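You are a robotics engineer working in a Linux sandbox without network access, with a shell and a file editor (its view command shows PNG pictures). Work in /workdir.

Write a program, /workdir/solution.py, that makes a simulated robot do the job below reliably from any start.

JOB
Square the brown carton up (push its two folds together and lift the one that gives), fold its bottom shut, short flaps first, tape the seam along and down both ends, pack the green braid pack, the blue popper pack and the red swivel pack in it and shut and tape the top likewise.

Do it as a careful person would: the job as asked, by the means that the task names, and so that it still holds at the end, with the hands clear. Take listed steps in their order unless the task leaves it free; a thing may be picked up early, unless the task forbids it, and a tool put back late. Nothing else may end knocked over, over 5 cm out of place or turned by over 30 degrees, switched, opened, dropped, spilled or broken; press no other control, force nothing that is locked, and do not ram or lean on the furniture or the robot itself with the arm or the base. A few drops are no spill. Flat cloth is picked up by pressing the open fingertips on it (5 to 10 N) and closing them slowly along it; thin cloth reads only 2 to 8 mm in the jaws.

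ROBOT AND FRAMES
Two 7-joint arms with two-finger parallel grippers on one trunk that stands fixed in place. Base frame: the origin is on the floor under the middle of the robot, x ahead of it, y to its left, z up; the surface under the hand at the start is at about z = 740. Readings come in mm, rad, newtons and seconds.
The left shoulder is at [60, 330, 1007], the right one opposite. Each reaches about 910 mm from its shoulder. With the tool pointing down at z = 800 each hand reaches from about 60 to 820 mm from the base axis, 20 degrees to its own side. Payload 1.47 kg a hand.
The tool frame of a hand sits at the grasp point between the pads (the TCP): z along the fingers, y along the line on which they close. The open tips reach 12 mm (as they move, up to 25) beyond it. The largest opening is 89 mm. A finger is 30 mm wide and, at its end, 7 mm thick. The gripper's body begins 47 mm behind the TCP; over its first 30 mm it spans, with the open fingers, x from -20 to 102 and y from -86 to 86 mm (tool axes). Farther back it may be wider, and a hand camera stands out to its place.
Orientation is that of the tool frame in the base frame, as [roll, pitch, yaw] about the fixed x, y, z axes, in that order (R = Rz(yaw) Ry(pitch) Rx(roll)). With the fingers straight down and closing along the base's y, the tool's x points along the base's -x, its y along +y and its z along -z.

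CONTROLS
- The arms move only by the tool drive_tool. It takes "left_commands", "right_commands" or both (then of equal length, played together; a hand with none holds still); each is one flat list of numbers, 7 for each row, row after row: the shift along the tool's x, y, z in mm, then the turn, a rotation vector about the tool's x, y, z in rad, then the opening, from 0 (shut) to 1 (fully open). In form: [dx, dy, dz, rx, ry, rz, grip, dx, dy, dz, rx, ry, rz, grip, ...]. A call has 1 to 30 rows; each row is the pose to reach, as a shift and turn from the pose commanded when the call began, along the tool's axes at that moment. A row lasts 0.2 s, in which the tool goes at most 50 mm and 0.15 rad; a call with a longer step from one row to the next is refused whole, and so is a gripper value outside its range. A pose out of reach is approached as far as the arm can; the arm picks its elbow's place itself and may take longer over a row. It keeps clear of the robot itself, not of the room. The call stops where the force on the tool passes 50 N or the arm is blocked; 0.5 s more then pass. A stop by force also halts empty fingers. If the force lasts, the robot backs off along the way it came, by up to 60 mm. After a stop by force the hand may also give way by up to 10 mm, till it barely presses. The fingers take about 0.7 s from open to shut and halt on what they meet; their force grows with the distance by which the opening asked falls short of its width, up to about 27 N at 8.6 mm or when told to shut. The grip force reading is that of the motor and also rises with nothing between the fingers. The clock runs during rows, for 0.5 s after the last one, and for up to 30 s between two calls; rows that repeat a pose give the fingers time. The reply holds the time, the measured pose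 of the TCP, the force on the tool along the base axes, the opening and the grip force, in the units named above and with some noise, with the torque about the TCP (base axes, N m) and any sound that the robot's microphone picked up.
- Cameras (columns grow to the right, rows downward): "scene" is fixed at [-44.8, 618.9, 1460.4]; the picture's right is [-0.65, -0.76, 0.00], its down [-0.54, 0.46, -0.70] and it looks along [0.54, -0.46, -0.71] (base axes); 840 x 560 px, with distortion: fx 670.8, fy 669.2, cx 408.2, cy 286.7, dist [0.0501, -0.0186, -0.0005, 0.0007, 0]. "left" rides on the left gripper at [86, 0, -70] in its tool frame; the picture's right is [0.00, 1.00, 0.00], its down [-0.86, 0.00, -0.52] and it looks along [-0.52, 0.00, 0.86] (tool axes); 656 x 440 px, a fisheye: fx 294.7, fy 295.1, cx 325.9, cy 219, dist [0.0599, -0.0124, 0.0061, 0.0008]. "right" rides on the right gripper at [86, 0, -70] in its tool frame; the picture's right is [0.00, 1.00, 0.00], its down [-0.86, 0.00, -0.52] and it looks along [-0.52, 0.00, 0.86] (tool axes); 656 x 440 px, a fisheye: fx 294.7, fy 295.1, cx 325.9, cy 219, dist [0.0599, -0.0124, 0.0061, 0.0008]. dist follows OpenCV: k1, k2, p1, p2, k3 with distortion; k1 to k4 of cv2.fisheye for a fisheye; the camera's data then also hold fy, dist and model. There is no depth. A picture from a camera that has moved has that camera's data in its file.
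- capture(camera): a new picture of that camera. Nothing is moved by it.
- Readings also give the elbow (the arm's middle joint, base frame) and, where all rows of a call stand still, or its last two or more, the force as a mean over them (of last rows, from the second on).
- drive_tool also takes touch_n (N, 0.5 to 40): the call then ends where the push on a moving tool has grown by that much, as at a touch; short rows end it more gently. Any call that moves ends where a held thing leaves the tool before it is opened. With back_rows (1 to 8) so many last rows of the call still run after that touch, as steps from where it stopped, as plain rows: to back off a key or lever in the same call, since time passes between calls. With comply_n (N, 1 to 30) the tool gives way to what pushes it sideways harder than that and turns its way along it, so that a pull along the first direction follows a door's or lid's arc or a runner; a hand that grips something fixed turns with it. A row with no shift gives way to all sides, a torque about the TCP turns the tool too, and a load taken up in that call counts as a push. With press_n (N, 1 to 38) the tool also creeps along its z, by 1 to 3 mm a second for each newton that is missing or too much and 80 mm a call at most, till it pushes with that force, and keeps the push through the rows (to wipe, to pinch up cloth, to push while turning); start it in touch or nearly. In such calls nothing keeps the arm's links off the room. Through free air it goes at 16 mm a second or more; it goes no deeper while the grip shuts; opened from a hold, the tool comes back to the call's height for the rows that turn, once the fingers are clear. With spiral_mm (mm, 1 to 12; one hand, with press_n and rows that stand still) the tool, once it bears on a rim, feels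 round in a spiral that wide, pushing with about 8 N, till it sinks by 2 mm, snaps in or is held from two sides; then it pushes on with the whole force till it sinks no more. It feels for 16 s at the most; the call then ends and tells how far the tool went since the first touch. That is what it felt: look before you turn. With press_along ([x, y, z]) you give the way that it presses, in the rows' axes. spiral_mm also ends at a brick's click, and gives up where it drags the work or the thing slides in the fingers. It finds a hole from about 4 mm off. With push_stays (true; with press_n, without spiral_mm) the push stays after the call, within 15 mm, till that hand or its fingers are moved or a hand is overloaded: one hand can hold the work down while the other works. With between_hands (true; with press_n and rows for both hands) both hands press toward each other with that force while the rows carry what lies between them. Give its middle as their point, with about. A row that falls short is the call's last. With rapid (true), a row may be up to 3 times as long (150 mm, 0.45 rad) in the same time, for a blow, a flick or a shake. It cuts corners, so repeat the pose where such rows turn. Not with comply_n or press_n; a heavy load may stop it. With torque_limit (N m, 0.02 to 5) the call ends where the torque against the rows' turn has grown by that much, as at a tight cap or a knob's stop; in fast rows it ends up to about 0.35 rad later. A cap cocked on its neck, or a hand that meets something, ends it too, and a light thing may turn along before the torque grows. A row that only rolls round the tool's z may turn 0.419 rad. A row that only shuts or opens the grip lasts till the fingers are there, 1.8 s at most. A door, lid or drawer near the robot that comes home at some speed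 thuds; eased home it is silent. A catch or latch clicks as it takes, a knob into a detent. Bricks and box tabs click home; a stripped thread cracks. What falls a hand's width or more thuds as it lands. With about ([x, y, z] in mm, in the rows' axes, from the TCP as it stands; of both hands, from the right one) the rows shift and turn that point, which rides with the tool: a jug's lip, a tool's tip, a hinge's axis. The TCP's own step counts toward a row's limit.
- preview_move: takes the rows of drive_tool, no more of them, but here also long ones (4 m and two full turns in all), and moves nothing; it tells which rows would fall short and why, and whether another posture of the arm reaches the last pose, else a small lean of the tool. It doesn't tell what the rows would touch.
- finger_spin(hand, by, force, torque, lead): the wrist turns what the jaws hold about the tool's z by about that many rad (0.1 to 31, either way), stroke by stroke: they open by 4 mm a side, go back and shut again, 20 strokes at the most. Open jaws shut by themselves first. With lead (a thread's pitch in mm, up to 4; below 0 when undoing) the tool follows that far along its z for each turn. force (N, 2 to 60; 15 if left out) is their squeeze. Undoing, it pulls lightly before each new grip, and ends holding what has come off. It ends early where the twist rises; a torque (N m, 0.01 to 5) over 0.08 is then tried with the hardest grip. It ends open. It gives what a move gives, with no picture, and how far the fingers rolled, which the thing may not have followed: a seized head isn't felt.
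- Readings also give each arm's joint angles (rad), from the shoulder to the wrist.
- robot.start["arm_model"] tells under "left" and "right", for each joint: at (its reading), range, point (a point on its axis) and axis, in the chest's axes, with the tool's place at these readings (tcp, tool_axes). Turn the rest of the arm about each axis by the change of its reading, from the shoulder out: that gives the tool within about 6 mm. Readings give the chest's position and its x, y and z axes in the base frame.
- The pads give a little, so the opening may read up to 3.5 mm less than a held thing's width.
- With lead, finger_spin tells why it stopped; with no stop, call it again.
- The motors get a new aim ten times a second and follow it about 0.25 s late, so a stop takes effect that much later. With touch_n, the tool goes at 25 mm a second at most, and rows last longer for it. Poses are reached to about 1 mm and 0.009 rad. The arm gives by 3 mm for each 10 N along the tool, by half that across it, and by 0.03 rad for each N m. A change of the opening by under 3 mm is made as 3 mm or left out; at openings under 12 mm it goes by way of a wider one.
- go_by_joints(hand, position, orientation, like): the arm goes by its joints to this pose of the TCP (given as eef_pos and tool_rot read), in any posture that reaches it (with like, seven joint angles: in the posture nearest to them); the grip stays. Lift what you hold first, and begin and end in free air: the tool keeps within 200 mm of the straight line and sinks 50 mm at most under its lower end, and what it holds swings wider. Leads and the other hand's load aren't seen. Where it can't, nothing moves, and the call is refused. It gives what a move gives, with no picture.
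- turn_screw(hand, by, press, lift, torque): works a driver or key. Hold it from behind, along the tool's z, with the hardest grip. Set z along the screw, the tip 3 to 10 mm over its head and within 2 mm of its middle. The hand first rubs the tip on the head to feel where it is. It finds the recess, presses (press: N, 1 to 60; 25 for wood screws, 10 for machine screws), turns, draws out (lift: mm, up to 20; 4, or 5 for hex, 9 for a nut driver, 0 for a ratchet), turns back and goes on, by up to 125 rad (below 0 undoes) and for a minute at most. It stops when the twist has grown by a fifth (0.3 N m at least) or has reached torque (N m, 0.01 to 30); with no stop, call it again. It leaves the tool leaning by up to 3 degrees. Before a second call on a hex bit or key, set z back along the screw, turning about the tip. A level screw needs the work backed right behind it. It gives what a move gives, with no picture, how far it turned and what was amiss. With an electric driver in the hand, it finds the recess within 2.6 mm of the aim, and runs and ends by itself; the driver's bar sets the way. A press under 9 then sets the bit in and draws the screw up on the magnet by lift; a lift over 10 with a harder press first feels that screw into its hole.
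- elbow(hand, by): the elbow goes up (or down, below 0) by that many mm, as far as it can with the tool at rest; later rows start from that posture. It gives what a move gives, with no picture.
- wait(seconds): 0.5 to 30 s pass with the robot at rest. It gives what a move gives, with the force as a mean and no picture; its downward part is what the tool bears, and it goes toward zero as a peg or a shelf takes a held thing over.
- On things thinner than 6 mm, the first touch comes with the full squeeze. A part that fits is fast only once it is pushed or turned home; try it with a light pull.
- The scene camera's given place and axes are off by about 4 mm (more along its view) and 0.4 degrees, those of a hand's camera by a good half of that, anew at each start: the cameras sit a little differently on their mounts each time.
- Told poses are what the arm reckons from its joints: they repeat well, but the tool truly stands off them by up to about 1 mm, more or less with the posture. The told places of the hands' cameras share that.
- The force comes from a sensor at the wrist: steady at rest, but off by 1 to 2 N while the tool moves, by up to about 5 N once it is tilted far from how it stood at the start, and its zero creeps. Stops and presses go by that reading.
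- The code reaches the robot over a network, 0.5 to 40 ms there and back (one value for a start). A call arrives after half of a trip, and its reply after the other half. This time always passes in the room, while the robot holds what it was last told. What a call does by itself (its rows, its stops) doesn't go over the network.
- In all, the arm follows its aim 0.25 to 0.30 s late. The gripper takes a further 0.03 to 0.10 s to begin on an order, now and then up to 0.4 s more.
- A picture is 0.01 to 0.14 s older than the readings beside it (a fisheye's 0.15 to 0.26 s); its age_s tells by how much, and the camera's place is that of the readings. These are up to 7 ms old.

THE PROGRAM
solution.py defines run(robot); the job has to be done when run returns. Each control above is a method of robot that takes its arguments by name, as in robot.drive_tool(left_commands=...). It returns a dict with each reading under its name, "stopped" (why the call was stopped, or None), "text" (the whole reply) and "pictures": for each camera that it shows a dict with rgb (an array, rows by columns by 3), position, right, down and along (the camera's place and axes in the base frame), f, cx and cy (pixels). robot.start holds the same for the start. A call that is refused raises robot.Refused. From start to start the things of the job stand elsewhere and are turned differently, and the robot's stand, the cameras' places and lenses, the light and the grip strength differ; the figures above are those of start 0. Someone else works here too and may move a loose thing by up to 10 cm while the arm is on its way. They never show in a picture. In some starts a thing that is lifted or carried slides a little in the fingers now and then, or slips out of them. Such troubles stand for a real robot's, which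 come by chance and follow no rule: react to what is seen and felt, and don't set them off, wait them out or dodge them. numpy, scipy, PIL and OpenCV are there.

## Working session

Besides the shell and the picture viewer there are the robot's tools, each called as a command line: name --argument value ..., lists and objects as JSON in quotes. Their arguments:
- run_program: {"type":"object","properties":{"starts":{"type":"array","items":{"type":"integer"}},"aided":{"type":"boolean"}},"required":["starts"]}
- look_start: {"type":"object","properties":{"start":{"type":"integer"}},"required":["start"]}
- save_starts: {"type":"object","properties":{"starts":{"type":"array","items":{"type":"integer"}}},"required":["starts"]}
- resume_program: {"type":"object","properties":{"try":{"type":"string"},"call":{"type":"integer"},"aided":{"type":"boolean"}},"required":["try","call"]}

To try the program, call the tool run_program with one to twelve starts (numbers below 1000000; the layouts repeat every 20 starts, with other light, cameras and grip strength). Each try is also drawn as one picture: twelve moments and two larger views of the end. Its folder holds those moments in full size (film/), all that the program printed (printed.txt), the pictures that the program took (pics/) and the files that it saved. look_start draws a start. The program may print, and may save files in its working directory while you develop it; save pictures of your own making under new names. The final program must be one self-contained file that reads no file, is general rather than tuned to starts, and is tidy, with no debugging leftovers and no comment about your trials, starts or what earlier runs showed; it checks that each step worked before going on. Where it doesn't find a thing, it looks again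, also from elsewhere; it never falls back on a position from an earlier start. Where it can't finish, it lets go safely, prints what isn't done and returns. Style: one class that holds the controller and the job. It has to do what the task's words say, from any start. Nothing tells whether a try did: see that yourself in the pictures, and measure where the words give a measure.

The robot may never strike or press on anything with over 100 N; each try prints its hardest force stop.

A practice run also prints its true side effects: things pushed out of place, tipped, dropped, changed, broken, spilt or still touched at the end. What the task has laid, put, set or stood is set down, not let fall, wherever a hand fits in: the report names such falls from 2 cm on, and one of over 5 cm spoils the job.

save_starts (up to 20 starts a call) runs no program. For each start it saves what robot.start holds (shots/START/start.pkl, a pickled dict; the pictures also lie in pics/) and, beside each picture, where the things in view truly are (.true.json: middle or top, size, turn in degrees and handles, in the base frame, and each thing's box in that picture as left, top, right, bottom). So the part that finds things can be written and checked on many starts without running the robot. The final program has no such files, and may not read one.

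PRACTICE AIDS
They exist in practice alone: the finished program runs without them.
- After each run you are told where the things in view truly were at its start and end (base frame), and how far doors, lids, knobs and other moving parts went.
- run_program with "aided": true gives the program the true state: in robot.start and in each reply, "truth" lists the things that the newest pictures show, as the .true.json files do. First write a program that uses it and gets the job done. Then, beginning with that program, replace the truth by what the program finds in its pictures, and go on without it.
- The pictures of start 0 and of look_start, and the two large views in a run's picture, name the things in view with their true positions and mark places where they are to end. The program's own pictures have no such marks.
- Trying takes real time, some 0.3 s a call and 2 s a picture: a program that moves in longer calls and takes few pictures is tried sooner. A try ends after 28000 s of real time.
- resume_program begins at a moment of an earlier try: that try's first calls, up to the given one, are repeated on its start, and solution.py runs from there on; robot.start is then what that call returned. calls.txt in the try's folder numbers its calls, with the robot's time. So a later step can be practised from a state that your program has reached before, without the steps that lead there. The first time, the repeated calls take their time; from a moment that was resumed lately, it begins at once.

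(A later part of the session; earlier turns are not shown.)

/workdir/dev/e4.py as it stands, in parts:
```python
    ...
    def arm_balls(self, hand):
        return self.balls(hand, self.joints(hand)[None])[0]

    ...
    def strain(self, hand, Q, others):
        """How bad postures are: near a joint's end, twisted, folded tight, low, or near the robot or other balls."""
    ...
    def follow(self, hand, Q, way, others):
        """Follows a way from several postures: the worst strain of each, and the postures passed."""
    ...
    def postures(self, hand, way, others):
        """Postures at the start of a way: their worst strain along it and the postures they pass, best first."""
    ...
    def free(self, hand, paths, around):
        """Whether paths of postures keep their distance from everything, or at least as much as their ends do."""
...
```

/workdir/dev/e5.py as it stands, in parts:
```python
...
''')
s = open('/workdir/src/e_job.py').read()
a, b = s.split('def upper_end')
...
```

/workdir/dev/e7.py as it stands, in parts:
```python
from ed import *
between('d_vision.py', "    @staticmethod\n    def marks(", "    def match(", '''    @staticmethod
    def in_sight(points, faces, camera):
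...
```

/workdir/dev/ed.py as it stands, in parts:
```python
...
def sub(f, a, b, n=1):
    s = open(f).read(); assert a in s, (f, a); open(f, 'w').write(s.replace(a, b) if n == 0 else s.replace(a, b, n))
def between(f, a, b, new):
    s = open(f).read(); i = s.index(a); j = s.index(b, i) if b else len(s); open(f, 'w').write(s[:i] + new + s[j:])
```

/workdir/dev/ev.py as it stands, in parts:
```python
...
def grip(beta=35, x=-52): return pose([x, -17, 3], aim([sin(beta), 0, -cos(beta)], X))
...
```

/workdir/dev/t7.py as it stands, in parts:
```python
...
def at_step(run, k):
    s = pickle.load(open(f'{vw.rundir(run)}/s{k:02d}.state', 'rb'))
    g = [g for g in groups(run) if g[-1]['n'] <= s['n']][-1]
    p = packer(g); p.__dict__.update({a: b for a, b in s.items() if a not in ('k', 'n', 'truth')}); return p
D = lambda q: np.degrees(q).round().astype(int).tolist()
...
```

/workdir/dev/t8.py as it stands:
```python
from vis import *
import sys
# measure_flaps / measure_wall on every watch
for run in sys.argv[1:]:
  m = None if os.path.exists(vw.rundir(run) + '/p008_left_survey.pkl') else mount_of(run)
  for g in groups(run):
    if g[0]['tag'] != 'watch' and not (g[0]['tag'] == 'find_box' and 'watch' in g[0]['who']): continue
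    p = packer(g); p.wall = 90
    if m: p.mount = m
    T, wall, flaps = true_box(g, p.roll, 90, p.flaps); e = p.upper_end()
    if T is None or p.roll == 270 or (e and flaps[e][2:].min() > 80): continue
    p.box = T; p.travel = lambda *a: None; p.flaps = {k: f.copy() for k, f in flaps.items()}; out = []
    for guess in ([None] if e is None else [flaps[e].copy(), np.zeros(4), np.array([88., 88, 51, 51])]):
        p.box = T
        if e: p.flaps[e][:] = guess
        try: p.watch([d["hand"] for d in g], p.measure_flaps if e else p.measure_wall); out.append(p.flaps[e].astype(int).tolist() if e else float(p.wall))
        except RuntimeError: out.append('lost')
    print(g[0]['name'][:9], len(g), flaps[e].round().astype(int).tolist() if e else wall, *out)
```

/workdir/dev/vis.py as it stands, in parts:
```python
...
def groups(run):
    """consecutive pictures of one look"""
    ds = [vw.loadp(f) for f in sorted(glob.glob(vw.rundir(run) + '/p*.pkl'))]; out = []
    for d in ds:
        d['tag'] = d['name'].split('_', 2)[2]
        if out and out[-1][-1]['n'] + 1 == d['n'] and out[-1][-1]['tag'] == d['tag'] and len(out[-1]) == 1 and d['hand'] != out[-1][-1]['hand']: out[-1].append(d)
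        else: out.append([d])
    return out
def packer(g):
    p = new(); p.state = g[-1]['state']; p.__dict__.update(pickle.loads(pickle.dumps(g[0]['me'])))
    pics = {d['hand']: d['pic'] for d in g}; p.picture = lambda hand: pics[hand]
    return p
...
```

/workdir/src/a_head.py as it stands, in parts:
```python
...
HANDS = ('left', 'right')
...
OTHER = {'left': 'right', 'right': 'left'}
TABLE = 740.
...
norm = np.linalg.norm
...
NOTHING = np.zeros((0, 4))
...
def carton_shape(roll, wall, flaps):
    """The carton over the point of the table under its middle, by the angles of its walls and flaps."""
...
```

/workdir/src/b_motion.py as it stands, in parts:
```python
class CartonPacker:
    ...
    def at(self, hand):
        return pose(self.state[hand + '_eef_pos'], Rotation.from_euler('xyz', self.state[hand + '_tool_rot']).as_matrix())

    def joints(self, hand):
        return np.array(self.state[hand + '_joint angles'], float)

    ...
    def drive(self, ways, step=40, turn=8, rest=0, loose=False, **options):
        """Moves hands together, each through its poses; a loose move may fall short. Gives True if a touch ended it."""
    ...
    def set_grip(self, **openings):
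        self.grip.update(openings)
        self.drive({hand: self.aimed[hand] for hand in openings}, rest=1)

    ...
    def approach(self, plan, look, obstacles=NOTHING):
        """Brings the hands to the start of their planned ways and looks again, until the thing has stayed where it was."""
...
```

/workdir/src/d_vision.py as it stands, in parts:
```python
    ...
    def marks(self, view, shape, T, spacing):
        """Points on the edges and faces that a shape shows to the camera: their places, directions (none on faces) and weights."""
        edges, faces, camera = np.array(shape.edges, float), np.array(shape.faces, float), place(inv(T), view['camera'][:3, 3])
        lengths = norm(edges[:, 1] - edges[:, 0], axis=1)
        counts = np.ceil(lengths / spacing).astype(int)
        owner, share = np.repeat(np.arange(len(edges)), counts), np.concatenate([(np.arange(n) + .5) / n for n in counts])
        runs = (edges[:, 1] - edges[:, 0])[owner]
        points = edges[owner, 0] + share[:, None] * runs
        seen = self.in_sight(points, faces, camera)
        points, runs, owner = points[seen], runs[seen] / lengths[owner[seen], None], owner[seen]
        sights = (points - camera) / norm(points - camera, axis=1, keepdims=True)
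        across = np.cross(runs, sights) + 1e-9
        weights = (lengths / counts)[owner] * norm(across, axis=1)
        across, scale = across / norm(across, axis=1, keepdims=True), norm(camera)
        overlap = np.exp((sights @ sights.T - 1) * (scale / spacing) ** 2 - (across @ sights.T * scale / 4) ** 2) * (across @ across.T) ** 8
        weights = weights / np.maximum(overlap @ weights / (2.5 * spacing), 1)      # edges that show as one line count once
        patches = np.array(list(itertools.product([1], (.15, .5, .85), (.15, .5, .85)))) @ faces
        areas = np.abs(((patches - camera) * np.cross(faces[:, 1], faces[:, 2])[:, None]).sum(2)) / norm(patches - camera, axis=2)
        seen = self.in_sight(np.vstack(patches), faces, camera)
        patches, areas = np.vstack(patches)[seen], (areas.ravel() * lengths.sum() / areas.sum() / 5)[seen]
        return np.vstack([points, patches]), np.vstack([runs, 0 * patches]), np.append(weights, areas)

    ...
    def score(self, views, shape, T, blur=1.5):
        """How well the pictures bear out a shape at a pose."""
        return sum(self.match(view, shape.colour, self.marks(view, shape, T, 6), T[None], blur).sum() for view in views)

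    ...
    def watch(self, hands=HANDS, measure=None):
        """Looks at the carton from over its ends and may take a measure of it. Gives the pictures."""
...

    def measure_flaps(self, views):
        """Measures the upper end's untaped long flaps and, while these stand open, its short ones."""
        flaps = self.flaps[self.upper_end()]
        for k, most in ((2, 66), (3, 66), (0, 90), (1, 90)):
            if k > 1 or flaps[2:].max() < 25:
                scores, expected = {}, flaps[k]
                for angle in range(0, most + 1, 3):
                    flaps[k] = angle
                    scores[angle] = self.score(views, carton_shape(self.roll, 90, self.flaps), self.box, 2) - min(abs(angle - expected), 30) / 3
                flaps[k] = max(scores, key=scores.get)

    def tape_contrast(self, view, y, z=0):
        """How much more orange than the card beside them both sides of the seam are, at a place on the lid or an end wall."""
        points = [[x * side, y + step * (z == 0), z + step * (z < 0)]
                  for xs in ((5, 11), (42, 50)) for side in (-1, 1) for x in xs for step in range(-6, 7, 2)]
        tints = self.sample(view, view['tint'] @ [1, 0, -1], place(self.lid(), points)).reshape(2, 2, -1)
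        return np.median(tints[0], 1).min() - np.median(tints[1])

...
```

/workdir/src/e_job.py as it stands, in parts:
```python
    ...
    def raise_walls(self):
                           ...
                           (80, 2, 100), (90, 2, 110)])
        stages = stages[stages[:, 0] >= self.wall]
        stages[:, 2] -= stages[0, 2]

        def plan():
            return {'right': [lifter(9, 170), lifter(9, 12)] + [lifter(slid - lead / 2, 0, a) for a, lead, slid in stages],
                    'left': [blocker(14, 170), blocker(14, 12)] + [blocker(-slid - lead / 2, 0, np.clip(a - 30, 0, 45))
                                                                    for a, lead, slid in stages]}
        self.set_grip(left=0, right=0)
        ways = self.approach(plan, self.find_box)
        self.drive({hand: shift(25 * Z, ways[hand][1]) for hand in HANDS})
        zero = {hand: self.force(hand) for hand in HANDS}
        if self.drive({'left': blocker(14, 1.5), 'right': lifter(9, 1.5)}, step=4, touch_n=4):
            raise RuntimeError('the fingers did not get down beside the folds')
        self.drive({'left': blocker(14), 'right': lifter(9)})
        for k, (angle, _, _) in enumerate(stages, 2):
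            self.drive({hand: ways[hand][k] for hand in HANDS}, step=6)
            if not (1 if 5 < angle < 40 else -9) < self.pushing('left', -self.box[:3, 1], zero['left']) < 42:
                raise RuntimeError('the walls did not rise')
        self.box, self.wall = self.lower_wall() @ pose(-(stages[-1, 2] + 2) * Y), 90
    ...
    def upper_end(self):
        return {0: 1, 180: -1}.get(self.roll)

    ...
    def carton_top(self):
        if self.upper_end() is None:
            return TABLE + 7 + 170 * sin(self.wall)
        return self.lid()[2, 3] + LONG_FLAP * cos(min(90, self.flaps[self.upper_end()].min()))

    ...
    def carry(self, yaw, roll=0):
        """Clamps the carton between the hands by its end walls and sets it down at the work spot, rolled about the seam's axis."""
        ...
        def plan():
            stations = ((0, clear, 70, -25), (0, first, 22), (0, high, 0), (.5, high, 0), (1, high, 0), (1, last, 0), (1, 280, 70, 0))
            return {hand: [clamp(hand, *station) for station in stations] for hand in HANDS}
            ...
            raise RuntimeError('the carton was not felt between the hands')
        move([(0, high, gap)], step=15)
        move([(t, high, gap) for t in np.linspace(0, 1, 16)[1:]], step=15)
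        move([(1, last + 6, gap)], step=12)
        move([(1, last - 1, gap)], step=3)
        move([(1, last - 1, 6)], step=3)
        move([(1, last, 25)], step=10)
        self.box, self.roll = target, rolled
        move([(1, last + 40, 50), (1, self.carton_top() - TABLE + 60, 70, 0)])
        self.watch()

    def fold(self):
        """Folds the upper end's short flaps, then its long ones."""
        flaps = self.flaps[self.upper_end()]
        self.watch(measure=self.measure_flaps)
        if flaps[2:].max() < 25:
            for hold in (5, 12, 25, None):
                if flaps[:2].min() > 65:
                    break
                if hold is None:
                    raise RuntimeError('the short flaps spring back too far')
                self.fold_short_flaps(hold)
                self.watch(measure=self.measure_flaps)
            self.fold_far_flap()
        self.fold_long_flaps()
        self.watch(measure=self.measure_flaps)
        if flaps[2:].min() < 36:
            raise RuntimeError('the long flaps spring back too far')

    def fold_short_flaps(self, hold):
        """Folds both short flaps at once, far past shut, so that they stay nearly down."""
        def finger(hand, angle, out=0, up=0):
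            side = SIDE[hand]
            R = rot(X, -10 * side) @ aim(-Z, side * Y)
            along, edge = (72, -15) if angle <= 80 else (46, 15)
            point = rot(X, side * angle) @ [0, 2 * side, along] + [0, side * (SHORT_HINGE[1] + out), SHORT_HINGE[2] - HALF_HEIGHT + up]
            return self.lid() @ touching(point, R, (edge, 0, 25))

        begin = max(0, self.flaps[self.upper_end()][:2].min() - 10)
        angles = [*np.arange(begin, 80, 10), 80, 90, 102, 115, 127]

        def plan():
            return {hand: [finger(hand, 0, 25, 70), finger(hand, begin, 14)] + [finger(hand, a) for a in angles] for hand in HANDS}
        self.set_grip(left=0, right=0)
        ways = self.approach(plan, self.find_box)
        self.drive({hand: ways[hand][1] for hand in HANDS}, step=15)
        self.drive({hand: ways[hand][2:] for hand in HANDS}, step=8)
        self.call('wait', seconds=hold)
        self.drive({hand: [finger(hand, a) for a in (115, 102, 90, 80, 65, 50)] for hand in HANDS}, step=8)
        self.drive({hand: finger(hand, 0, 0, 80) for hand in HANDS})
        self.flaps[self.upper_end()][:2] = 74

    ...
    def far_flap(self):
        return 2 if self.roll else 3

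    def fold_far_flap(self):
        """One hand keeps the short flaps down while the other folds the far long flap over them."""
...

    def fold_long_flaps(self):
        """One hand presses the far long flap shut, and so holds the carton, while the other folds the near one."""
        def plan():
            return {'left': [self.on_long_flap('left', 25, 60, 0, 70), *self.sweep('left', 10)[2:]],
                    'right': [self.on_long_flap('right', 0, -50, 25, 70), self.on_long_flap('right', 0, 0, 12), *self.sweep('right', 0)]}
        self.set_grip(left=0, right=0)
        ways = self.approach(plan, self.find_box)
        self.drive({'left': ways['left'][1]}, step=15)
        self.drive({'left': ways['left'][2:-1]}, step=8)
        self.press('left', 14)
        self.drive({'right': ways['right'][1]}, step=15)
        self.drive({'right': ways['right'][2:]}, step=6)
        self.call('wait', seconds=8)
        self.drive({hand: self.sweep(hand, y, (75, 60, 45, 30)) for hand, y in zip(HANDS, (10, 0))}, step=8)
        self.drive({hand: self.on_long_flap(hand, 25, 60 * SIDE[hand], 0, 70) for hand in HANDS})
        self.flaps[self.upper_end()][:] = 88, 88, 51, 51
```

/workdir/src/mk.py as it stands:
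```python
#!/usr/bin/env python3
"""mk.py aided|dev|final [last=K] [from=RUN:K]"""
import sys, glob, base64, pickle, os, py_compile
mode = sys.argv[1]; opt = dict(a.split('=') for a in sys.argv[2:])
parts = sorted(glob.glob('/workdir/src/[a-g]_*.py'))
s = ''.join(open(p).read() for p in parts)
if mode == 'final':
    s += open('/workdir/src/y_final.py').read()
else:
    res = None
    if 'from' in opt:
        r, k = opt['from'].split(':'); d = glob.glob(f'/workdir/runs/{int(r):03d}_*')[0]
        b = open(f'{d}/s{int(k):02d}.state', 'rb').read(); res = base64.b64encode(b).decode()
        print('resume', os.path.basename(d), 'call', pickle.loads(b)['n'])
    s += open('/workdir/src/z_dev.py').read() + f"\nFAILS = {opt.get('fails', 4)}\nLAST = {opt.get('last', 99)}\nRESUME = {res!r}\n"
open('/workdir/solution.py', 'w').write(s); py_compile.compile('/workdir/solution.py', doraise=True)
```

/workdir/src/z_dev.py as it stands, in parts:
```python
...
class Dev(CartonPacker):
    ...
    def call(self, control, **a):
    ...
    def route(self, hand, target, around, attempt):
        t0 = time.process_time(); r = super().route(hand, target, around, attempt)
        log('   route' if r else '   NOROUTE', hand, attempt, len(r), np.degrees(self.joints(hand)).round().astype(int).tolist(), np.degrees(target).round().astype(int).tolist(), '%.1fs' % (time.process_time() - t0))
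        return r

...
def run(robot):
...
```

```bash
cd /workdir/dev; grep -n -B6 -m1 FAILED ../runs/036_start14/log.txt | cut -c1-200; cat > t10.py <<'EOF'
from t7 import *
p = at_step('36s14', 4)
class Stop(Exception): pass
def tr(hand, way, obstacles=NOTHING):
    around = p.arm_balls(OTHER[hand]); others = np.vstack([around, obstacles])
    cost, passed = p.follow(hand, p.joints(hand)[None], [p.at(hand), way[0]], around)
    print(hand, 'here', D(p.joints(hand)), 'straight', cost, p.follow(hand, passed[:, -1], way, others)[0], p.free(hand, passed, around))
    costs, passed = p.postures(hand, way, others); seen = []
    for c, q in zip(costs, passed):
        if any(abs(q[0] - s).max() < .5 for s in seen): continue
        seen.append(q[0]); print('%.1f' % c, D(q[0]), D(q[len(q) // 2]), D(q[-1]), p.strain(hand, q, others).round(1)[::3], bool(p.route(hand, q[0], around, 0)))
        if len(seen) > 4: break
    print([T[:3, 3].round().tolist() for T in way])
p.travel = tr; p.set_grip = lambda **k: p.grip.update(k)
def stop(*a): raise Stop
p.find_box = stop
try: p.carry(-30)
except Stop: pass
EOF
python3 t10.py
```

```text
117-162 290s dr travel/travel:335 L[529, 349, 1143] f[0.1, -0.8, -0.1] o89  
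118-164 293s dr travel/travel:335 R[533, -50, 1144] f[0.4, -1.5, -0.6] o89  
119-   watch [558, 151] 1.4 w90 [88, 88, 51, 51] sup 0.159 err -0.5 0.3 0.0 0.4 
120-== 4 turning it for the tape call 166
121-167 297s dr carry/set_grip:288 L[530, 350, 1142] f[-0.2, 0.1, -0.3] o49 R[533, -50, 1144] f[0.5, -1.2, -0.8] o49  
122-   preview left hand would fall short: row 7 (row 7: the arm is stretched; short by 31.0 mm and 0.017 rad; no clear posture reaches the last pose from here; it does with the tool turned by [0.175,
123:FAILED turning it for the tape the left arm finds no way
left here [-103, 30, 93, 103, 32, 81, -97] straight [2.24988363] [80.7514511] [ True]
15.3 [-52, -7, 30, 119, 49, 68, 41] [-38, 31, 35, 97, 16, 69, 63] [-15, 66, 33, 11, 1, 124, 65] [0.  0.  0.  0.1 0.1] True
15.8 [-86, -13, 59, 118, 56, 74, 37] [-52, 40, 55, 98, 2, 67, 73] [-16, 67, 46, 10, -11, 124, 67] [0.  0.  0.  0.1 0.2] True
15.9 [-127, 19, 114, 121, 27, 55, 56] [-54, 41, 57, 98, 0, 67, 75] [-16, 67, 48, 10, -12, 124, 68] [1.  0.  0.  0.2 0.2] True
16.3 [-15, -6, -6, 119, 46, 65, 43] [-9, 27, 0, 96, 33, 75, 53] [-14, 66, 7, 9, 24, 125, 62] [0.  0.  0.  0.  0.1] True
17.2 [-105, 58, 107, 122, -24, 54, 93] [-63, 60, 77, 97, -24, 71, 91] [-16, 67, 63, 9, -26, 126, 69] [0.2 0.1 0.1 0.3 0.3] True
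[[549.0, 369.0, 1050.0], [554.0, 321.0, 885.0], [555.0, 299.0, 893.0], [596.0, 294.0, 893.0], [635.0, 279.0, 893.0], [635.0, 279.0, 885.0], [670.0, 340.0, 1029.0]]
right here [48, -5, -34, 113, 64, 62, -97] straight [0.] [0.] [ True]
0.0 [-19, -5, 40, 121, 49, 39, 69] [-8, 17, 41, 124, 37, 22, 103] [-8, -21, 37, 135, 48, 40, 119] [0. 0. 0. 0. 0.] True
0.0 [13, -4, 8, 121, 45, 37, 71] [21, 13, 11, 122, 51, 28, 94] [25, -17, 7, 136, 33, 33, 129] [0. 0. 0. 0. 0.] True
0.0 [51, -4, -28, 121, 42, 35, 74] [57, 15, -27, 121, 62, 35, 87] [61, -20, -27, 138, 13, 29, 144] [0. 0. 0. 0. 0.] True
0.0 [-78, 20, 105, 124, 12, 27, 94] [-25, 24, 59, 125, 17, 18, 117] [-27, -29, 52, 133, 60, 49, 112] [0. 0. 0. 0. 0.] True
0.1 [-76, -45, 74, 117, 86, 75, 55] [-82, -48, 97, 119, 92, 68, 79] [-47, -48, 61, 131, 75, 68, 104] [0. 0. 0. 0. 0.] True
[[560.0, -66.0, 1050.0], [562.0, -18.0, 885.0], [562.0, 4.0, 893.0], [523.0, 8.0, 893.0], [487.0, 23.0, 893.0], [487.0, 23.0, 885.0], [452.0, -37.0, 1029.0]]
```

```bash
cat /tmp/bash_jobs.1000/bb2770c5e699/stdout; kill -- -$(cat /tmp/bash_jobs.1000/bb2770c5e699/pid); cd /workdir/dev; cat off.py | head -20; cat > t11.py <<'EOF'
from vis import *
import cProfile, pstats
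g = [g for g in groups('36s3') if g[0]['tag'] == 'watch'][-1]; p = packer(g); p.travel = lambda *a: None
cProfile.run('p.watch(HANDS, p.measure_flaps)', '/tmp/prof'); pstats.Stats('/tmp/prof').sort_stats('tottime').print_stats(5); print(p.flaps)
EOF
timeout 300 python3 t11.py | tail -n 14 | cut -c1-160
```

```text
import sys, glob, pickle, numpy as np
exec(''.join(open(p).read() for p in sorted(glob.glob('/workdir/src/[a-g]_*.py'))))
class FakeRobot:
    start = pickle.load(open('/workdir/shots/17/start.pkl', 'rb'))
    class Refused(Exception): pass
def new(): return CartonPacker(FakeRobot())
         133827 function calls (133825 primitive calls) in 3.646 seconds

   Ordered by: internal time
   List reduced from 258 to 5 due to restriction <5>

   ncalls  tottime  percall  cumtime  percall filename:lineno(function)
      124    1.696    0.014    1.924    0.016 <string>:647(marks)
       40    0.674    0.017    0.674    0.017 {GaussianBlur}
       16    0.426    0.027    0.426    0.027 {filter2D}
      130    0.123    0.001    1.049    0.008 <string>:669(match)
     2091    0.109    0.000    0.109    0.000 {method 'reduce' of 'numpy.ufunc' objects}


{-1: array([88., 88., 54., 54.]), 1: array([0., 0., 0., 0.])}
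```

```bash
cd /workdir/dev; cat > e8.py <<'EOF'
from ed import *
between('d_vision.py', "        sights = (points - camera) /", "        patches = np.array(list", '''        sights = np.float32((points - camera) / norm(points - camera, axis=1, keepdims=True))
        across = np.float32(np.cross(runs, sights) + 1e-9)
        weights = (lengths / counts)[owner] * norm(across, axis=1)
        across, scale = across / norm(across, axis=1, keepdims=True), float(norm(camera))
        apart = (1 - sights @ sights.T) * float(scale / spacing) ** 2 + (across @ sights.T * scale / 4) ** 2 + 4 - 4 * (across @ across.T) ** 2
        weights /= np.maximum(np.exp(-np.minimum(apart, 20)) @ np.float32(weights) / (2.5 * spacing), 1)    # edges in one line count once
''')
sub('e_job.py', "(1, 280, 70, 0))", "(1, 280, 65, -20))")
sub('e_job.py', "(1, self.carton_top() - TABLE + 60, 70, 0)])", "(1, self.carton_top() - TABLE + 50, 65, -20)], loose=True)")
EOF
python3 e8.py; cd ../src; ./mk.py dev fails=2; cd ../dev; python3 t10.py | head -4; export OMP_NUM_THREADS=1; (timeout 400 python3 t8.py 36s3 36s14 > /tmp/o1 &  timeout 400 python3 t8.py 35s1 > /tmp/o2; wait); cat /tmp/o1 /tmp/o2
```

```text
left here [-103, 30, 93, 103, 32, 81, -97] straight [2.24988363] [12.86772443] [ True]
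0.0 [-15, -6, -6, 119, 46, 65, 43] [-9, 27, 0, 96, 33, 75, 53] [-18, 35, 5, 64, 34, 94, 38] [0. 0. 0. 0. 0.] True
0.1 [22, -9, -40, 120, 41, 62, 46] [18, 32, -34, 95, 47, 84, 44] [1, 38, -28, 63, 52, 102, 31] [0.  0.  0.  0.1 0. ] True
0.1 [-52, -7, 30, 119, 49, 68, 41] [-38, 31, 35, 97, 16, 69, 63] [-39, 41, 41, 66, 14, 88, 48] [0.  0.  0.  0.1 0. ] True
36s3 015_ 2 88.8 90.0
36s3 019_ 2 [0, 0, 0, 0] [0, 0, 0, 0] [0, 0, 0, 0] [0, 0, 3, 0]
36s3 021_ 2 [0, 0, 0, 0] [0, 0, 0, 0] [0, 0, 0, 0] [0, 0, 3, 0]
36s3 025_ 2 [72, 72, 0, 0] [72, 72, 0, 0] [72, 72, 0, 0] [72, 72, 0, 0]
36s3 031_ 2 [89, 89, 53, 51] [88, 88, 54, 51] [0, 0, 54, 51] [88, 88, 54, 51]
36s3 037_ 2 [89, 89, 53, 51] [88, 88, 54, 51] [0, 0, 0, 0] [88, 88, 54, 51]
36s3 041_ 2 [89, 89, 53, 52] [88, 88, 54, 51] [0, 0, 54, 51] [88, 88, 54, 54]
36s3 047_ 2 [89, 89, 53, 52] [88, 88, 54, 51] [0, 0, 0, 0] [88, 88, 54, 54]
36s3 051_ 2 [89, 89, 53, 53] [88, 88, 54, 54] [0, 0, 21, 54] [88, 88, 54, 54]
36s14 011 2 90.3 90.0
36s14 015 2 [0, 0, 0, 0] [0, 0, 0, 0] [0, 0, 0, 0] [0, 0, 3, 0]
36s14 017 2 [0, 0, 0, 0] [0, 0, 0, 0] [0, 0, 0, 0] [0, 0, 3, 0]
36s14 021 2 [71, 72, 0, 0] [72, 72, 0, 0] [72, 72, 0, 0] [72, 72, 0, 0]
36s14 027 2 [89, 89, 53, 50] [88, 88, 54, 51] [15, 3, 0, 0] [88, 88, 51, 51]
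35s1 011_ 2 89.6 90.0
35s1 015_ 2 [0, 0, 0, 0] [0, 0, 0, 0] [0, 0, 0, 0] [0, 0, 9, 9]
35s1 019_ 2 [72, 73, 0, 0] [72, 72, 0, 0] [72, 72, 0, 0] [72, 72, 6, 3]
35s1 025_ 2 [89, 88, 53, 51] [88, 88, 54, 51] [0, 0, 51, 57] [88, 88, 51, 51]
35s1 034_ 2 [88, 88, 53, 52] [88, 88, 54, 51] [0, 0, 51, 54] [88, 88, 51, 51]
35s1 038_ 2 [87, 87, 52, 52] [87, 87, 51, 51] [0, 0, 51, 54] [88, 88, 51, 51]
35s1 059_ 2 [0, 0, 1, 0] [3, 0, 3, 0] [3, 0, 0, 3] [3, 0, 6, 9]
35s1 066_ 2 [0, 0, 1, 0] [3, 0, 3, 0] [0, 0, 0, 3] [3, 0, 6, 9]
35s1 073_ 2 [0, 0, 0, -1] [0, 0, 0, 0] [0, 0, 0, 0] [88, 88, 48, 6]
35s1 080_ 2 [0, 0, 0, -1] [0, 0, 63, 0] [0, 0, 63, 0] [88, 88, 51, 3]
35s1 084_ 2 [0, -2, 52, -2] [0, -1, 51, 0] [0, 0, 51, 0] [88, 88, 51, 0]
```

```bash
cd /workdir/dev; cat > e9.py <<'EOF'
from ed import *
between('d_vision.py', "    def measure_flaps(", "    def tape_contrast(", '''    def measure_flaps(self, views, which):
        flaps = self.flaps[self.upper_end()]
        for k in which:
            scores, expected = {}, flaps[k]
            for angle in range(0, 91 if k < 2 else 67, 3):
                flaps[k] = angle
                scores[angle] = self.score(views, carton_shape(self.roll, 90, self.flaps), self.box, 2) - min(abs(angle - expected), 30) / 2
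            flaps[k] = max(scores, key=scores.get)

''')
between('e_job.py', "    def fold(self):", "    def fold_short_flaps(", '''    def fold(self):
        """Folds the upper end's short flaps, then its long ones; holds them down for longer if they spring back."""
        flaps = self.flaps[self.upper_end()]
        for fold, which, least in ((self.fold_short_flaps, [0, 1], 65), (self.fold_long_flaps, [2, 3], 36)):
            for hold in (5, 12, 25):
                if flaps[which].min() < least:
                    fold(hold)
                    self.watch(measure=lambda views: self.measure_flaps(views, which))
            if flaps[which].min() < least:
                raise RuntimeError('the flaps spring back too far')

''')
sub('e_job.py', "    def fold_long_flaps(self):", "    def fold_long_flaps(self, hold):")
sub('e_job.py', "        self.set_grip(left=0, right=0)\n        ways = self.approach(plan, self.find_box)\n        self.drive({'left': ways['left'][1]}, step=15)\n        self.drive({'left': ways['left'][2:-1]}", "        if self.flaps[self.upper_end()][self.far_flap()] < 15:\n            self.fold_far_flap()\n        self.set_grip(left=0, right=0)\n        ways = self.approach(plan, self.find_box)\n        self.drive({'left': ways['left'][1]}, step=15)\n        self.drive({'left': ways['left'][2:-1]}")
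sub('e_job.py', "self.call('wait', seconds=8)", "self.call('wait', seconds=hold + 3)")
EOF
python3 e9.py; cd ../src; ./mk.py dev fails=2
```

```text
(no output)
```

run_program --starts '[3,14]' --aided true

```text
start 3: the program ran to its end; ended at 733 s after 460 calls; force stops 0; side effects: tape gun is still touched; picture: runs/037_start3/film.png
truly, at the start (base frame, mm): brown carton middle [447.0, 178.0, 742.0], turned -91.0 degrees; green braid pack middle [384.0, -213.0, 769.0], turned 87.0 degrees; brown carton inside top [403.0, 179.0, 828.0], turned -91.0 degrees; blue popper pack middle [473.0, -218.0, 770.0], turned 87.0 degrees; red swivel pack middle [563.0, -223.0, 767.0], turned 87.0 degrees; brown carton left wall middle [448.0, 213.0, 749.0], turned to 2.0 degrees (shut 90.0, open 0.0); brown carton left bottom flap middle [358.0, 215.0, 749.0], turned to 0.0 degrees (shut 90.0, open 0.0); brown carton front bottom flap middle [354.0, 180.0, 742.0], turned to 0.0 degrees (shut 90.0, open 0.0); brown carton left top flap middle [538.0, 210.0, 749.0], turned to 0.0 degrees (shut 90.0, open 0.0); brown carton front top flap middle [541.0, 175.0, 742.0], turned to 0.0 degrees (shut 90.0, open 0.0); brown carton back bottom flap middle [349.0, 10.0, 752.0], turned to 0.0 degrees (shut 90.0, open 0.0); order board middle [473.0, -218.0, 747.0], turned 87.0 degrees; brown carton back wall middle [443.0, 8.0, 752.0], turned to 178.0 degrees (shut 90.0, open 0.0); carton leaflet middle [688.0, 110.0, 873.0], turned -88.0 degrees; red tape gun middle [442.0, 426.0, 769.0], turned 8.0 degrees; brown carton back top flap middle [537.0, 5.0, 752.0], turned to 0.0 degrees (shut 90.0, open 0.0)
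truly, at the end (base frame, mm): brown carton middle [366.0, 147.0, 876.0], turned -118.0 degrees; green braid pack middle [384.0, -213.0, 769.0], turned 87.0 degrees; brown carton inside top [442.0, 106.0, 921.0], turned -118.0 degrees; blue popper pack middle [473.0, -218.0, 770.0], turned 87.0 degrees; red swivel pack middle [563.0, -223.0, 767.0], turned 87.0 degrees; brown carton back bottom flap middle [480.0, 84.0, 927.0], turned to 90.3 degrees (shut 90.0, open 0.0); brown carton right bottom flap middle [404.0, 36.0, 923.0], turned to 90.0 degrees (shut 90.0, open 0.0); red tape gun middle [571.0, 344.0, 1122.0], turned -120.0 degrees; brown carton back wall middle [518.0, 64.0, 876.0], turned to 90.3 degrees (shut 90.0, open 0.0); brown carton right wall middle [384.0, -2.0, 876.0], turned to 89.7 degrees (shut 90.0, open 0.0); brown carton front bottom flap middle [404.0, 127.0, 927.0], turned to 90.1 degrees (shut 90.0, open 0.0); brown carton left bottom flap middle [479.0, 175.0, 923.0], turned to 90.0 degrees (shut 90.0, open 0.0); brown carton back top flap middle [517.0, 65.0, 783.0], turned to 2.1 degrees (shut 90.0, open 0.0); brown carton right top flap middle [384.0, -2.0, 787.0], turned to -0.0 degrees (shut 90.0, open 0.0); brown carton left wall middle [500.0, 213.0, 876.0], turned to 89.7 degrees (shut 90.0, open 0.0); brown carton front top flap middle [365.0, 147.0, 783.0], turned to -0.2 degrees (shut 90.0, open 0.0)
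truly, parts that move: brown carton left wall turns from 90 (shut) to 0 (open) degrees: 2 at the start, 2 to 133.9 on the way, 89.7 at the end; brown carton left bottom flap turns from 90 (shut) to 0 (open) degrees: 0 at the start, 0 to 123.4 on the way, 90 at the end; brown carton front bottom flap turns from 90 (shut) to 0 (open) degrees: 0 at the start, -2.4 to 90.3 on the way, 90.1 at the end; brown carton left top flap turns from 90 (shut) to 0 (open) degrees: 0 at the start, 0 to 0 on the way, -0 at the end; brown carton front top flap turns from 90 (shut) to 0 (open) degrees: 0 at the start, -0.6 to 4.1 on the way, -0.2 at the end; brown carton back bottom flap turns from 90 (shut) to 0 (open) degrees: 0 at the start, 0 to 90.3 on the way, 90.3 at the end; brown carton back wall turns from 90 (shut) to 0 (open) degrees: 178 at the start, 46.1 to 178 on the way, 90.3 at the end; brown carton back top flap turns from 90 (shut) to 0 (open) degrees: 0 at the start, 0 to 2.8 on the way, 2.1 at the end
FAILED taping the bottom call 366 the tape does not reach along the seam and down both ends
FAILED taping the bottom call 457 a move was stopped: out of reach
FAILED taping the bottom call 460 a move was stopped: stopped in row 5 (right hand): the held thing left the tool; the comma
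STOPPED

start 14: the program ran to its end; ended at 398 s after 249 calls; force stops 0; side effects: tape gun on the floor; picture: runs/037_start14/film.png
truly, at the start (base frame, mm): brown carton middle [615.0, 285.0, 742.0], turned -90.0 degrees; green braid pack middle [609.0, -109.0, 769.0], turned -8.0 degrees; brown carton inside top [570.0, 285.0, 828.0], turned -90.0 degrees; blue popper pack middle [597.0, -198.0, 770.0], turned -8.0 degrees; red swivel pack middle [585.0, -287.0, 767.0], turned -8.0 degrees; brown carton front bottom flap middle [521.0, 285.0, 742.0], turned to 0.0 degrees (shut 90.0, open 0.0); brown carton left bottom flap middle [525.0, 320.0, 749.0], turned to 0.0 degrees (shut 90.0, open 0.0); brown carton back bottom flap middle [521.0, 115.0, 752.0], turned to 0.0 degrees (shut 90.0, open 0.0); brown carton left wall middle [615.0, 320.0, 749.0], turned to 2.0 degrees (shut 90.0, open 0.0); brown carton right bottom flap middle [525.0, 80.0, 745.0], turned to -0.0 degrees (shut 90.0, open 0.0); brown carton back wall middle [615.0, 115.0, 752.0], turned to 178.0 degrees (shut 90.0, open 0.0); order board middle [597.0, -198.0, 747.0], turned -8.0 degrees; brown carton left top flap middle [705.0, 320.0, 749.0], turned to 0.0 degrees (shut 90.0, open 0.0); brown carton front top flap middle [709.0, 285.0, 742.0], turned to 0.0 degrees (shut 90.0, open 0.0); brown carton back top flap middle [709.0, 115.0, 752.0], turned to 0.0 degrees (shut 90.0, open 0.0); red tape gun middle [625.0, 550.0, 769.0], turned 10.0 degrees
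truly, at the end (base frame, mm): green braid pack middle [609.0, -109.0, 769.0], turned -8.0 degrees; blue popper pack middle [597.0, -198.0, 770.0], turned -8.0 degrees; red swivel pack middle [585.0, -287.0, 767.0], turned -8.0 degrees
truly, parts that move: brown carton front bottom flap turns from 90 (shut) to 0 (open) degrees: 0 at the start, -2.7 to 86.3 on the way, 49.9 at the end; brown carton left bottom flap turns from 90 (shut) to 0 (open) degrees: 0 at the start, 0 to 122.3 on the way, 88.9 at the end; brown carton back bottom flap turns from 90 (shut) to 0 (open) degrees: 0 at the start, 0 to 90.3 on the way, 51.8 at the end; brown carton left wall turns from 90 (shut) to 0 (open) degrees: 2 at the start, 2 to 134 on the way, 92.1 at the end; brown carton right bottom flap turns from 90 (shut) to 0 (open) degrees: -0 at the start, -0.1 to 121.2 on the way, 88.8 at the end; brown carton back wall turns from 90 (shut) to 0 (open) degrees: 178 at the start, 46 to 178 on the way, 87.9 at the end; brown carton left top flap turns from 90 (shut) to 0 (open) degrees: 0 at the start, -0.2 to 0 on the way, -0.2 at the end; brown carton front top flap turns from 90 (shut) to 0 (open) degrees: 0 at the start, -0.3 to 4.2 on the way, 0.1 at the end
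FAILED turning it for the tape call 190 the left arm finds no way
FAILED taping the bottom call 227 a move was stopped: stopped in row 23 (left hand): the held thing left the tool; the comma
FAILED taping the bottom call 249 the tape gun is not found
STOPPED
```

```bash
cd /workdir/dev; ./sm 37 'FAILED|VISBAD|MOVED|COST|NOROUTE|SWINGFAIL|not found|tape \[|gun in|preview' 200; sed -n '/== 4/,$p' ../runs/037_start14/log.txt | cut -c1-210 | head -70
```

```text
#### 037_start14
   preview left hand would fall short: row 5, 6, 7 (row 5: joint 7 at its end (1 is at the shoulder); short by 2.0 mm and 0.541 rad; another posture of the arm reaches the last pose)
   preview right hand would fall short: row 5, 6, 7 (row 5: joint 7 at its end (1 is at the shoulder); short by 2.0 mm and 0.367 rad; another posture of the arm reaches the last pose)
   preview right hand would fall short: row 4 (row 4: joint 7 at its end (1 is at the shoulder); short by 1.0 mm and 0.122 rad; another posture of the arm reaches the last pose)
   preview left hand would fall short: row 1 (row 1: the arm is stretched; short by 23.0 mm and 0.593 rad; no clear posture reaches the last pose from here; it does with the tool turned by [-0.105, -0
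FAILED turning it for the tape the left arm finds no way
   gun in hand [1.1, -1.4, -1.1] -1.0 err [-0.6, 2.1, 0.3] pitch 1.5 roller z -3.4
   tape [0.04, -0.02, -0.01] False
FAILED taping the bottom a move was stopped: stopped in row 23 (left hand): the held thing left the tool; the commanded pose is now the measured one
   preview left hand would fall short: row 1 (row 1: joint 7 at its end (1 is at the shoulder); short by 193.0 mm and 1.955 rad; another posture of the arm reaches the last pose)
   seek carton 1 [542, 241, 740] -0 sup 0.088 VISBAD err -85.3 99.8 0.0 22.0
   not found tape gun
FAILED taping the bottom the tape gun is not found
#### 037_start3
   MOVED box [ 2. 15.] 0
   preview left hand would fall short: row 5, 6, 7 (row 5: joint 2, 7 at its end (1 is at the shoulder); short by 2.0 mm and 0.349 rad; another posture of the arm reaches the last pose)
   preview right hand would fall short: row 5, 6, 7 (row 5: joint 2, 7 at its end (1 is at the shoulder); short by 2.0 mm and 0.14 rad; another posture of the arm reaches the last pose)
   preview left hand would fall short: row 4 (row 4: joint 5, 6 at its end (1 is at the shoulder); short by 129.0 mm and 1.728 rad; another posture of the arm reaches the last pose)
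   gun in hand [1.0, -1.6, -0.8] -0.2 err [0.1, 1.6, 0.6] pitch 0.0 roller z 0.5
   tape [-0.08, -0.03, -0.02] False
   gun in hand [1.3, 0.0, -4.2] -2.3 err [-0.2, 0.6, 3.3] pitch 2.2 roller z -2.1
   preview right hand would fall short: row 1, 2 (row 1: joint 7 at its end (1 is at the shoulder); short by 92.0 mm and 1.955 rad; another posture of the arm reaches the last pose)
   tape [0.71, 0.72, 0.72] True
   preview right hand would fall short: row 1, 2 (row 1: joint 6, 7 at its end (1 is at the shoulder); short by 72.0 mm and 0.908 rad; another posture of the arm reaches the last pose)
   COST 2.3 left [-17, -47, 26, 128, 51, 55, 149]
   gun in hand [0.1, 0.0, -3.0] -1.0 err [0.0, 0.9, 2.9] pitch 0.6 roller z 1.3
   preview left hand would fall short: row 1, 2 (row 1: joint 7 at its end (1 is at the shoulder); short by 115.0 mm and 1.85 rad; another posture of the arm reaches the last pose)
   gun in hand [1.5, -2.1, -3.6] -1.9 err [-1.2, 1.2, 2.9] pitch 2.6 roller z -3.5
   tape [0.49, 0.31, 0.18, 0.5, 0.69, 0.69, 0.7, 0.66] False
FAILED taping the bottom the tape does not reach along the seam and down both ends
   gun in hand [1.2, -1.6, -2.7] -1.2 err [0.0, 1.4, 2.4] pitch 1.0 roller z -0.1
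   tape [0.71, 0.72, 0.73] True
   preview right hand would fall short: row 1, 2 (row 1: joint 6, 7 at its end (1 is at the shoulder); short by 72.0 mm and 0.908 rad; another posture of the arm reaches the last pose)
   gun in hand [1.5, -0.6, -4.9] 4.4 err [1.7, 1.4, 2.2] pitch -0.5 roller z 3.5
FAILED taping the bottom a move was stopped: out of reach
FAILED taping the bottom a move was stopped: stopped in row 5 (right hand): the held thing left the tool; the commanded pose is now the measured one
== 4 turning it for the tape call 162
163 291s dr carry/set_grip:288 L[527, 352, 1143] f[-0.1, -0.2, -0.2] o49 R[530, -48, 1144] f[0.4, -1.2, -0.7] o49  
   route left 0 4 [-103, 31, 93, 103, 31, 82, -97] [-52, -8, 29, 119, 49, 69, 40] 0.0s
170 298s dr travel/travel:335 L[545, 369, 1050] f[0.1, -0.2, 0.2] o49  
   preview right hand would fall short: row 4 (row 4: joint 7 at its end (1 is at the shoulder); short by 1.0 mm and 0.122 rad; another posture of the arm reaches the last pose)
   route right 0 4 [80, -12, -61, 114, 56, 55, -93] [26, -5, -4, 122, 44, 35, 73] 0.0s
177 305s dr travel/travel:335 R[553, -66, 1050] f[0.1, -0.7, -0.6] o49  
   box [556, 150] 1.1 w90 [88, 88, 51, 54] sup 0.162 err -1.0 -2.4 0.0 -0.9 
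180 309s dr turn_to/carry:993 L[552, 320, 884] f[-0.2, 0.1, 0.2] o49 R[558, -19, 884] f[0.0, -1.0, -0.7] o49  
181 311s dr turn_to/carry:995 L[554, 300, 884] f[-0.2, 4.5, -0.3] o49 R[560, 2, 884] f[0.0, -4.5, 0.1] o49 <w89 88,88,53,50 [471, 149, 877] 2/90> 
182 312s dr turn_to/carry:999 L[554, 299, 885] f[0.1, 8.1, -0.7] o49 R[560, 2, 885] f[-0.3, -8.7, 0.5] o49  
183 313s dr turn_to/carry:1002 L[554, 300, 892] f[0.2, 8.3, -0.8] o49 R[560, 2, 890] f[-0.1, -9.3, -1.0] o49 <w89 88,88,53,50 [472, 149, 883] 2/90> 
184 317s dr turn_to/carry:1003 L[635, 281, 893] f[5.4, 8.9, -0.9] o49 R[488, 23, 889] f[-4.8, -9.3, -1.5] o49 <w89 88,88,52,49 [487, 195, 883] -29/90> 
185 317s dr turn_to/carry:1004 L[635, 282, 891] f[5.0, 8.3, -1.2] o49 R[487, 24, 887] f[-4.6, -8.8, -0.9] o49 <w89 88,88,52,49 [487, 195, 881] -29/90> 
186 319s dr turn_to/carry:1005 L[636, 282, 885] f[5.5, 8.5, -0.4] o49 R[488, 24, 884] f[-5.3, -8.0, 3.2] o49 <w89 88,88,52,49 [488, 196, 877] -29/90> 
187 320s dr turn_to/carry:1006 L[638, 284, 883] f[0.3, -0.2, -0.7] o49 R[483, 18, 884] f[0.4, -1.0, -0.6] o49 <w89 88,88,52,49 [486, 194, 876] -29/90> 
188 321s dr turn_to/carry:1007 L[648, 301, 885] f[0.2, 0.0, -0.5] o49 R[474, 1, 885] f[0.5, -0.7, -0.6] o49  
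189 323s dr turn_to/carry:1009 L[664, 336, 1041] f[0.0, 0.0, -0.2] o49 R[452, -32, 1040] f[0.6, -0.6, -0.6] o49  
   preview left hand would fall short: row 1 (row 1: the arm is stretched; short by 23.0 mm and 0.593 rad; no clear posture reaches the last pose from here; it does with the tool turned by [-0.105, -0.227, 0.45
FAILED turning it for the tape the left arm finds no way
191 324s wa recover/back_off:414 L[665, 336, 1041] f[-0.2, -0.1, -0.2] o49 R[452, -32, 1040] f[0.5, -0.9, -0.8] o49  
192 326s dr recover/back_off:422 L[665, 344, 1062] f[0.0, 0.0, -0.5] o89 R[446, -36, 1061] f[0.7, -0.4, -0.4] o49  
193 327s dr recover/back_off:422 L[665, 344, 1080] f[0.1, -0.2, -0.5] o89 R[446, -36, 1080] f[0.7, -0.5, -0.5] o49  
194 329s dr recover/survey:730 R[446, -37, 1119] f[0.8, -0.4, -0.6] o49  
196 333s dr travel/travel:335 R[411, -210, 1139] f[1.1, 0.0, -0.4] o89  
199 334s dr travel/travel:335 R[446, -199, 1195] f[0.3, -0.1, -0.2] o89  
201 336s dr recover/survey:730 L[665, 344, 1121] f[-0.1, -0.4, 0.2] o89  
203 339s dr travel/travel:335 L[411, 361, 1138] f[-0.6, 0.3, 0.9] o89  
206 341s dr travel/travel:335 L[446, 349, 1196] f[-0.1, 0.4, 0.5] o89  
   seek carton 0 [561, 152, 740] -29 sup 0.198 err -0.2 0.4 0.0 -0.5
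   seek tape gun 0 [629, 550, 769] 10 sup 0.190 err 3.5 -0.8 0.0 -0.4
   seek board 0 [597, -196, 740] -8 sup 0.248 err -0.0 1.5 0.0 -0.1
   seek green pack 0 [609, -106, 754] -7 sup 0.199 err -0.1 2.6 0.0 0.6
   seek blue pack 0 [598, -196, 754] -8 sup 0.258 err 1.0 1.8 0.0 0.0
   seek red pack 0 [584, -286, 754] -7 sup 0.245 err -0.8 1.2 0.0 0.7
   spot [561. 151.] back [769. 201.]
== 5 taping the bottom call 207
208 350s dr take_gun/set_grip:288 L[446, 349, 1196] f[0.0, 0.7, 0.6] o54  
   route left 0 2 [-41, -43, 19, 125, 33, 69, -26] [-71, 14, 59, 134, 61, -8, -71] 0.0s
213 354s dr travel/travel:335 L[580, 524, 902] f[-0.2, 1.0, 0.6] o54  
   seek tape gun 0 [626, 549, 769] 9 sup 0.242 err 1.3 -1.1 0.0 -0.5
215 357s dr take_gun/grasp:370 L[578, 522, 807] f[-0.1, 0.5, 0.8] o54  
   seek tape gun 0 [626, 549, 769] 9 sup 0.219 err 0.9 -1.1 0.0 -0.9
217 359s dr take_gun/grasp:377 L[577, 523, 802] f[0.0, 0.7, 0.4] o54  
218 361s dr take_gun/grasp:378 L[577, 523, 772] f[-0.1, 1.0, 0.7] o54  
219 362s dr grasp/set_grip:288 L[577, 524, 772] f[0.0, 1.2, 0.9] o22  
220 364s dr tape/take_gun:1152 L[577, 522, 802] f[-0.3, 0.8, -3.4] o22  
221 367s dr tape/take_gun:1153 L[577, 523, 1032] f[-0.3, 0.8, -3.4] o22  
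   gun in hand [1.1, -1.4, -1.1] -1.0 err [-0.6, 2.1, 0.3] pitch 1.5 roller z -3.4
224 371s dr travel/travel:335 R[440, -10, 1145] f[0.8, -0.7, -0.7] o89  
   watch [560, 152] -30.0 w90 [88, 88, 51, 54] sup 0.152 err -1.9 -0.0 0.0 -1.0 
   tape [0.04, -0.02, -0.01] False
227 377s dr travel/travel:335 L[697, 403, 1236] f[-0.7, 0.1, 0.3] o0 <w92 89,89,52,50 [321, 36, 840] 19/69> heard: thud | stopped in row 23 (left hand): the held thing left the tool; the commanded pose is now t
FAILED taping the bottom a move was stopped: stopped in row 23 (left hand): the held thing left the tool; the commanded pose is now the measured one
228 379s wa recover/back_off:414 L[697, 403, 1236] f[-0.3, 0.1, 0.2] o0 R[440, -10, 1145] f[1.0, -0.8, -0.8] o89 <w92 89,89,52,50 [489, 106, 19] -15/20> heard: thud, thud, thud, thud
229 380s dr recover/back_off:422 L[697, 403, 1236] f[-0.2, 0.2, 0.2] o0 R[440, -10, 1145] f[1.0, -1.0, -0.7] o89 <w92 89,89,52,50 [502, 146, 2] -22/0> 
230 380s dr recover/back_off:422 L[697, 403, 1236] f[-0.2, 0.1, 0.3] o0 R[440, -10, 1145] f[1.1, -0.9, -0.8] o89  
231 381s dr recover/survey:730 R[440, -10, 1145] f[1.1, -0.9, -0.7] o89  
233 384s dr travel/travel:335 R[411, -209, 1138] f[1.2, -0.4, -0.5] o89  
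236 386s dr travel/travel:335 R[446, -199, 1195] f[0.7, -0.2, -0.6] o89  
238 388s dr recover/survey:730 L[697, 403, 1236] f[-0.4, -0.1, 0.6] o0  
   preview left hand would fall short: row 1 (row 1: joint 7 at its end (1 is at the shoulder); short by 193.0 mm and 1.955 rad; another posture of the arm reaches the last pose)
   route left 0 4 [-58, 33, 57, 62, 25, 75, 151] [-21, -60, 9, 152, 25, 43, -24] 0.0s
245 396s dr travel/travel:335 L[411, 360, 1140] f[-0.2, 0.6, 0.6] o89  
248 398s dr travel/travel:335 L[446, 349, 1195] f[0.2, 0.6, 0.4] o89  
   seek carton 1 [542, 241, 740] -0 sup 0.088 VISBAD err -85.3 99.8 0.0 22.0
   not found tape gun
FAILED taping the bottom the tape gun is not found
```

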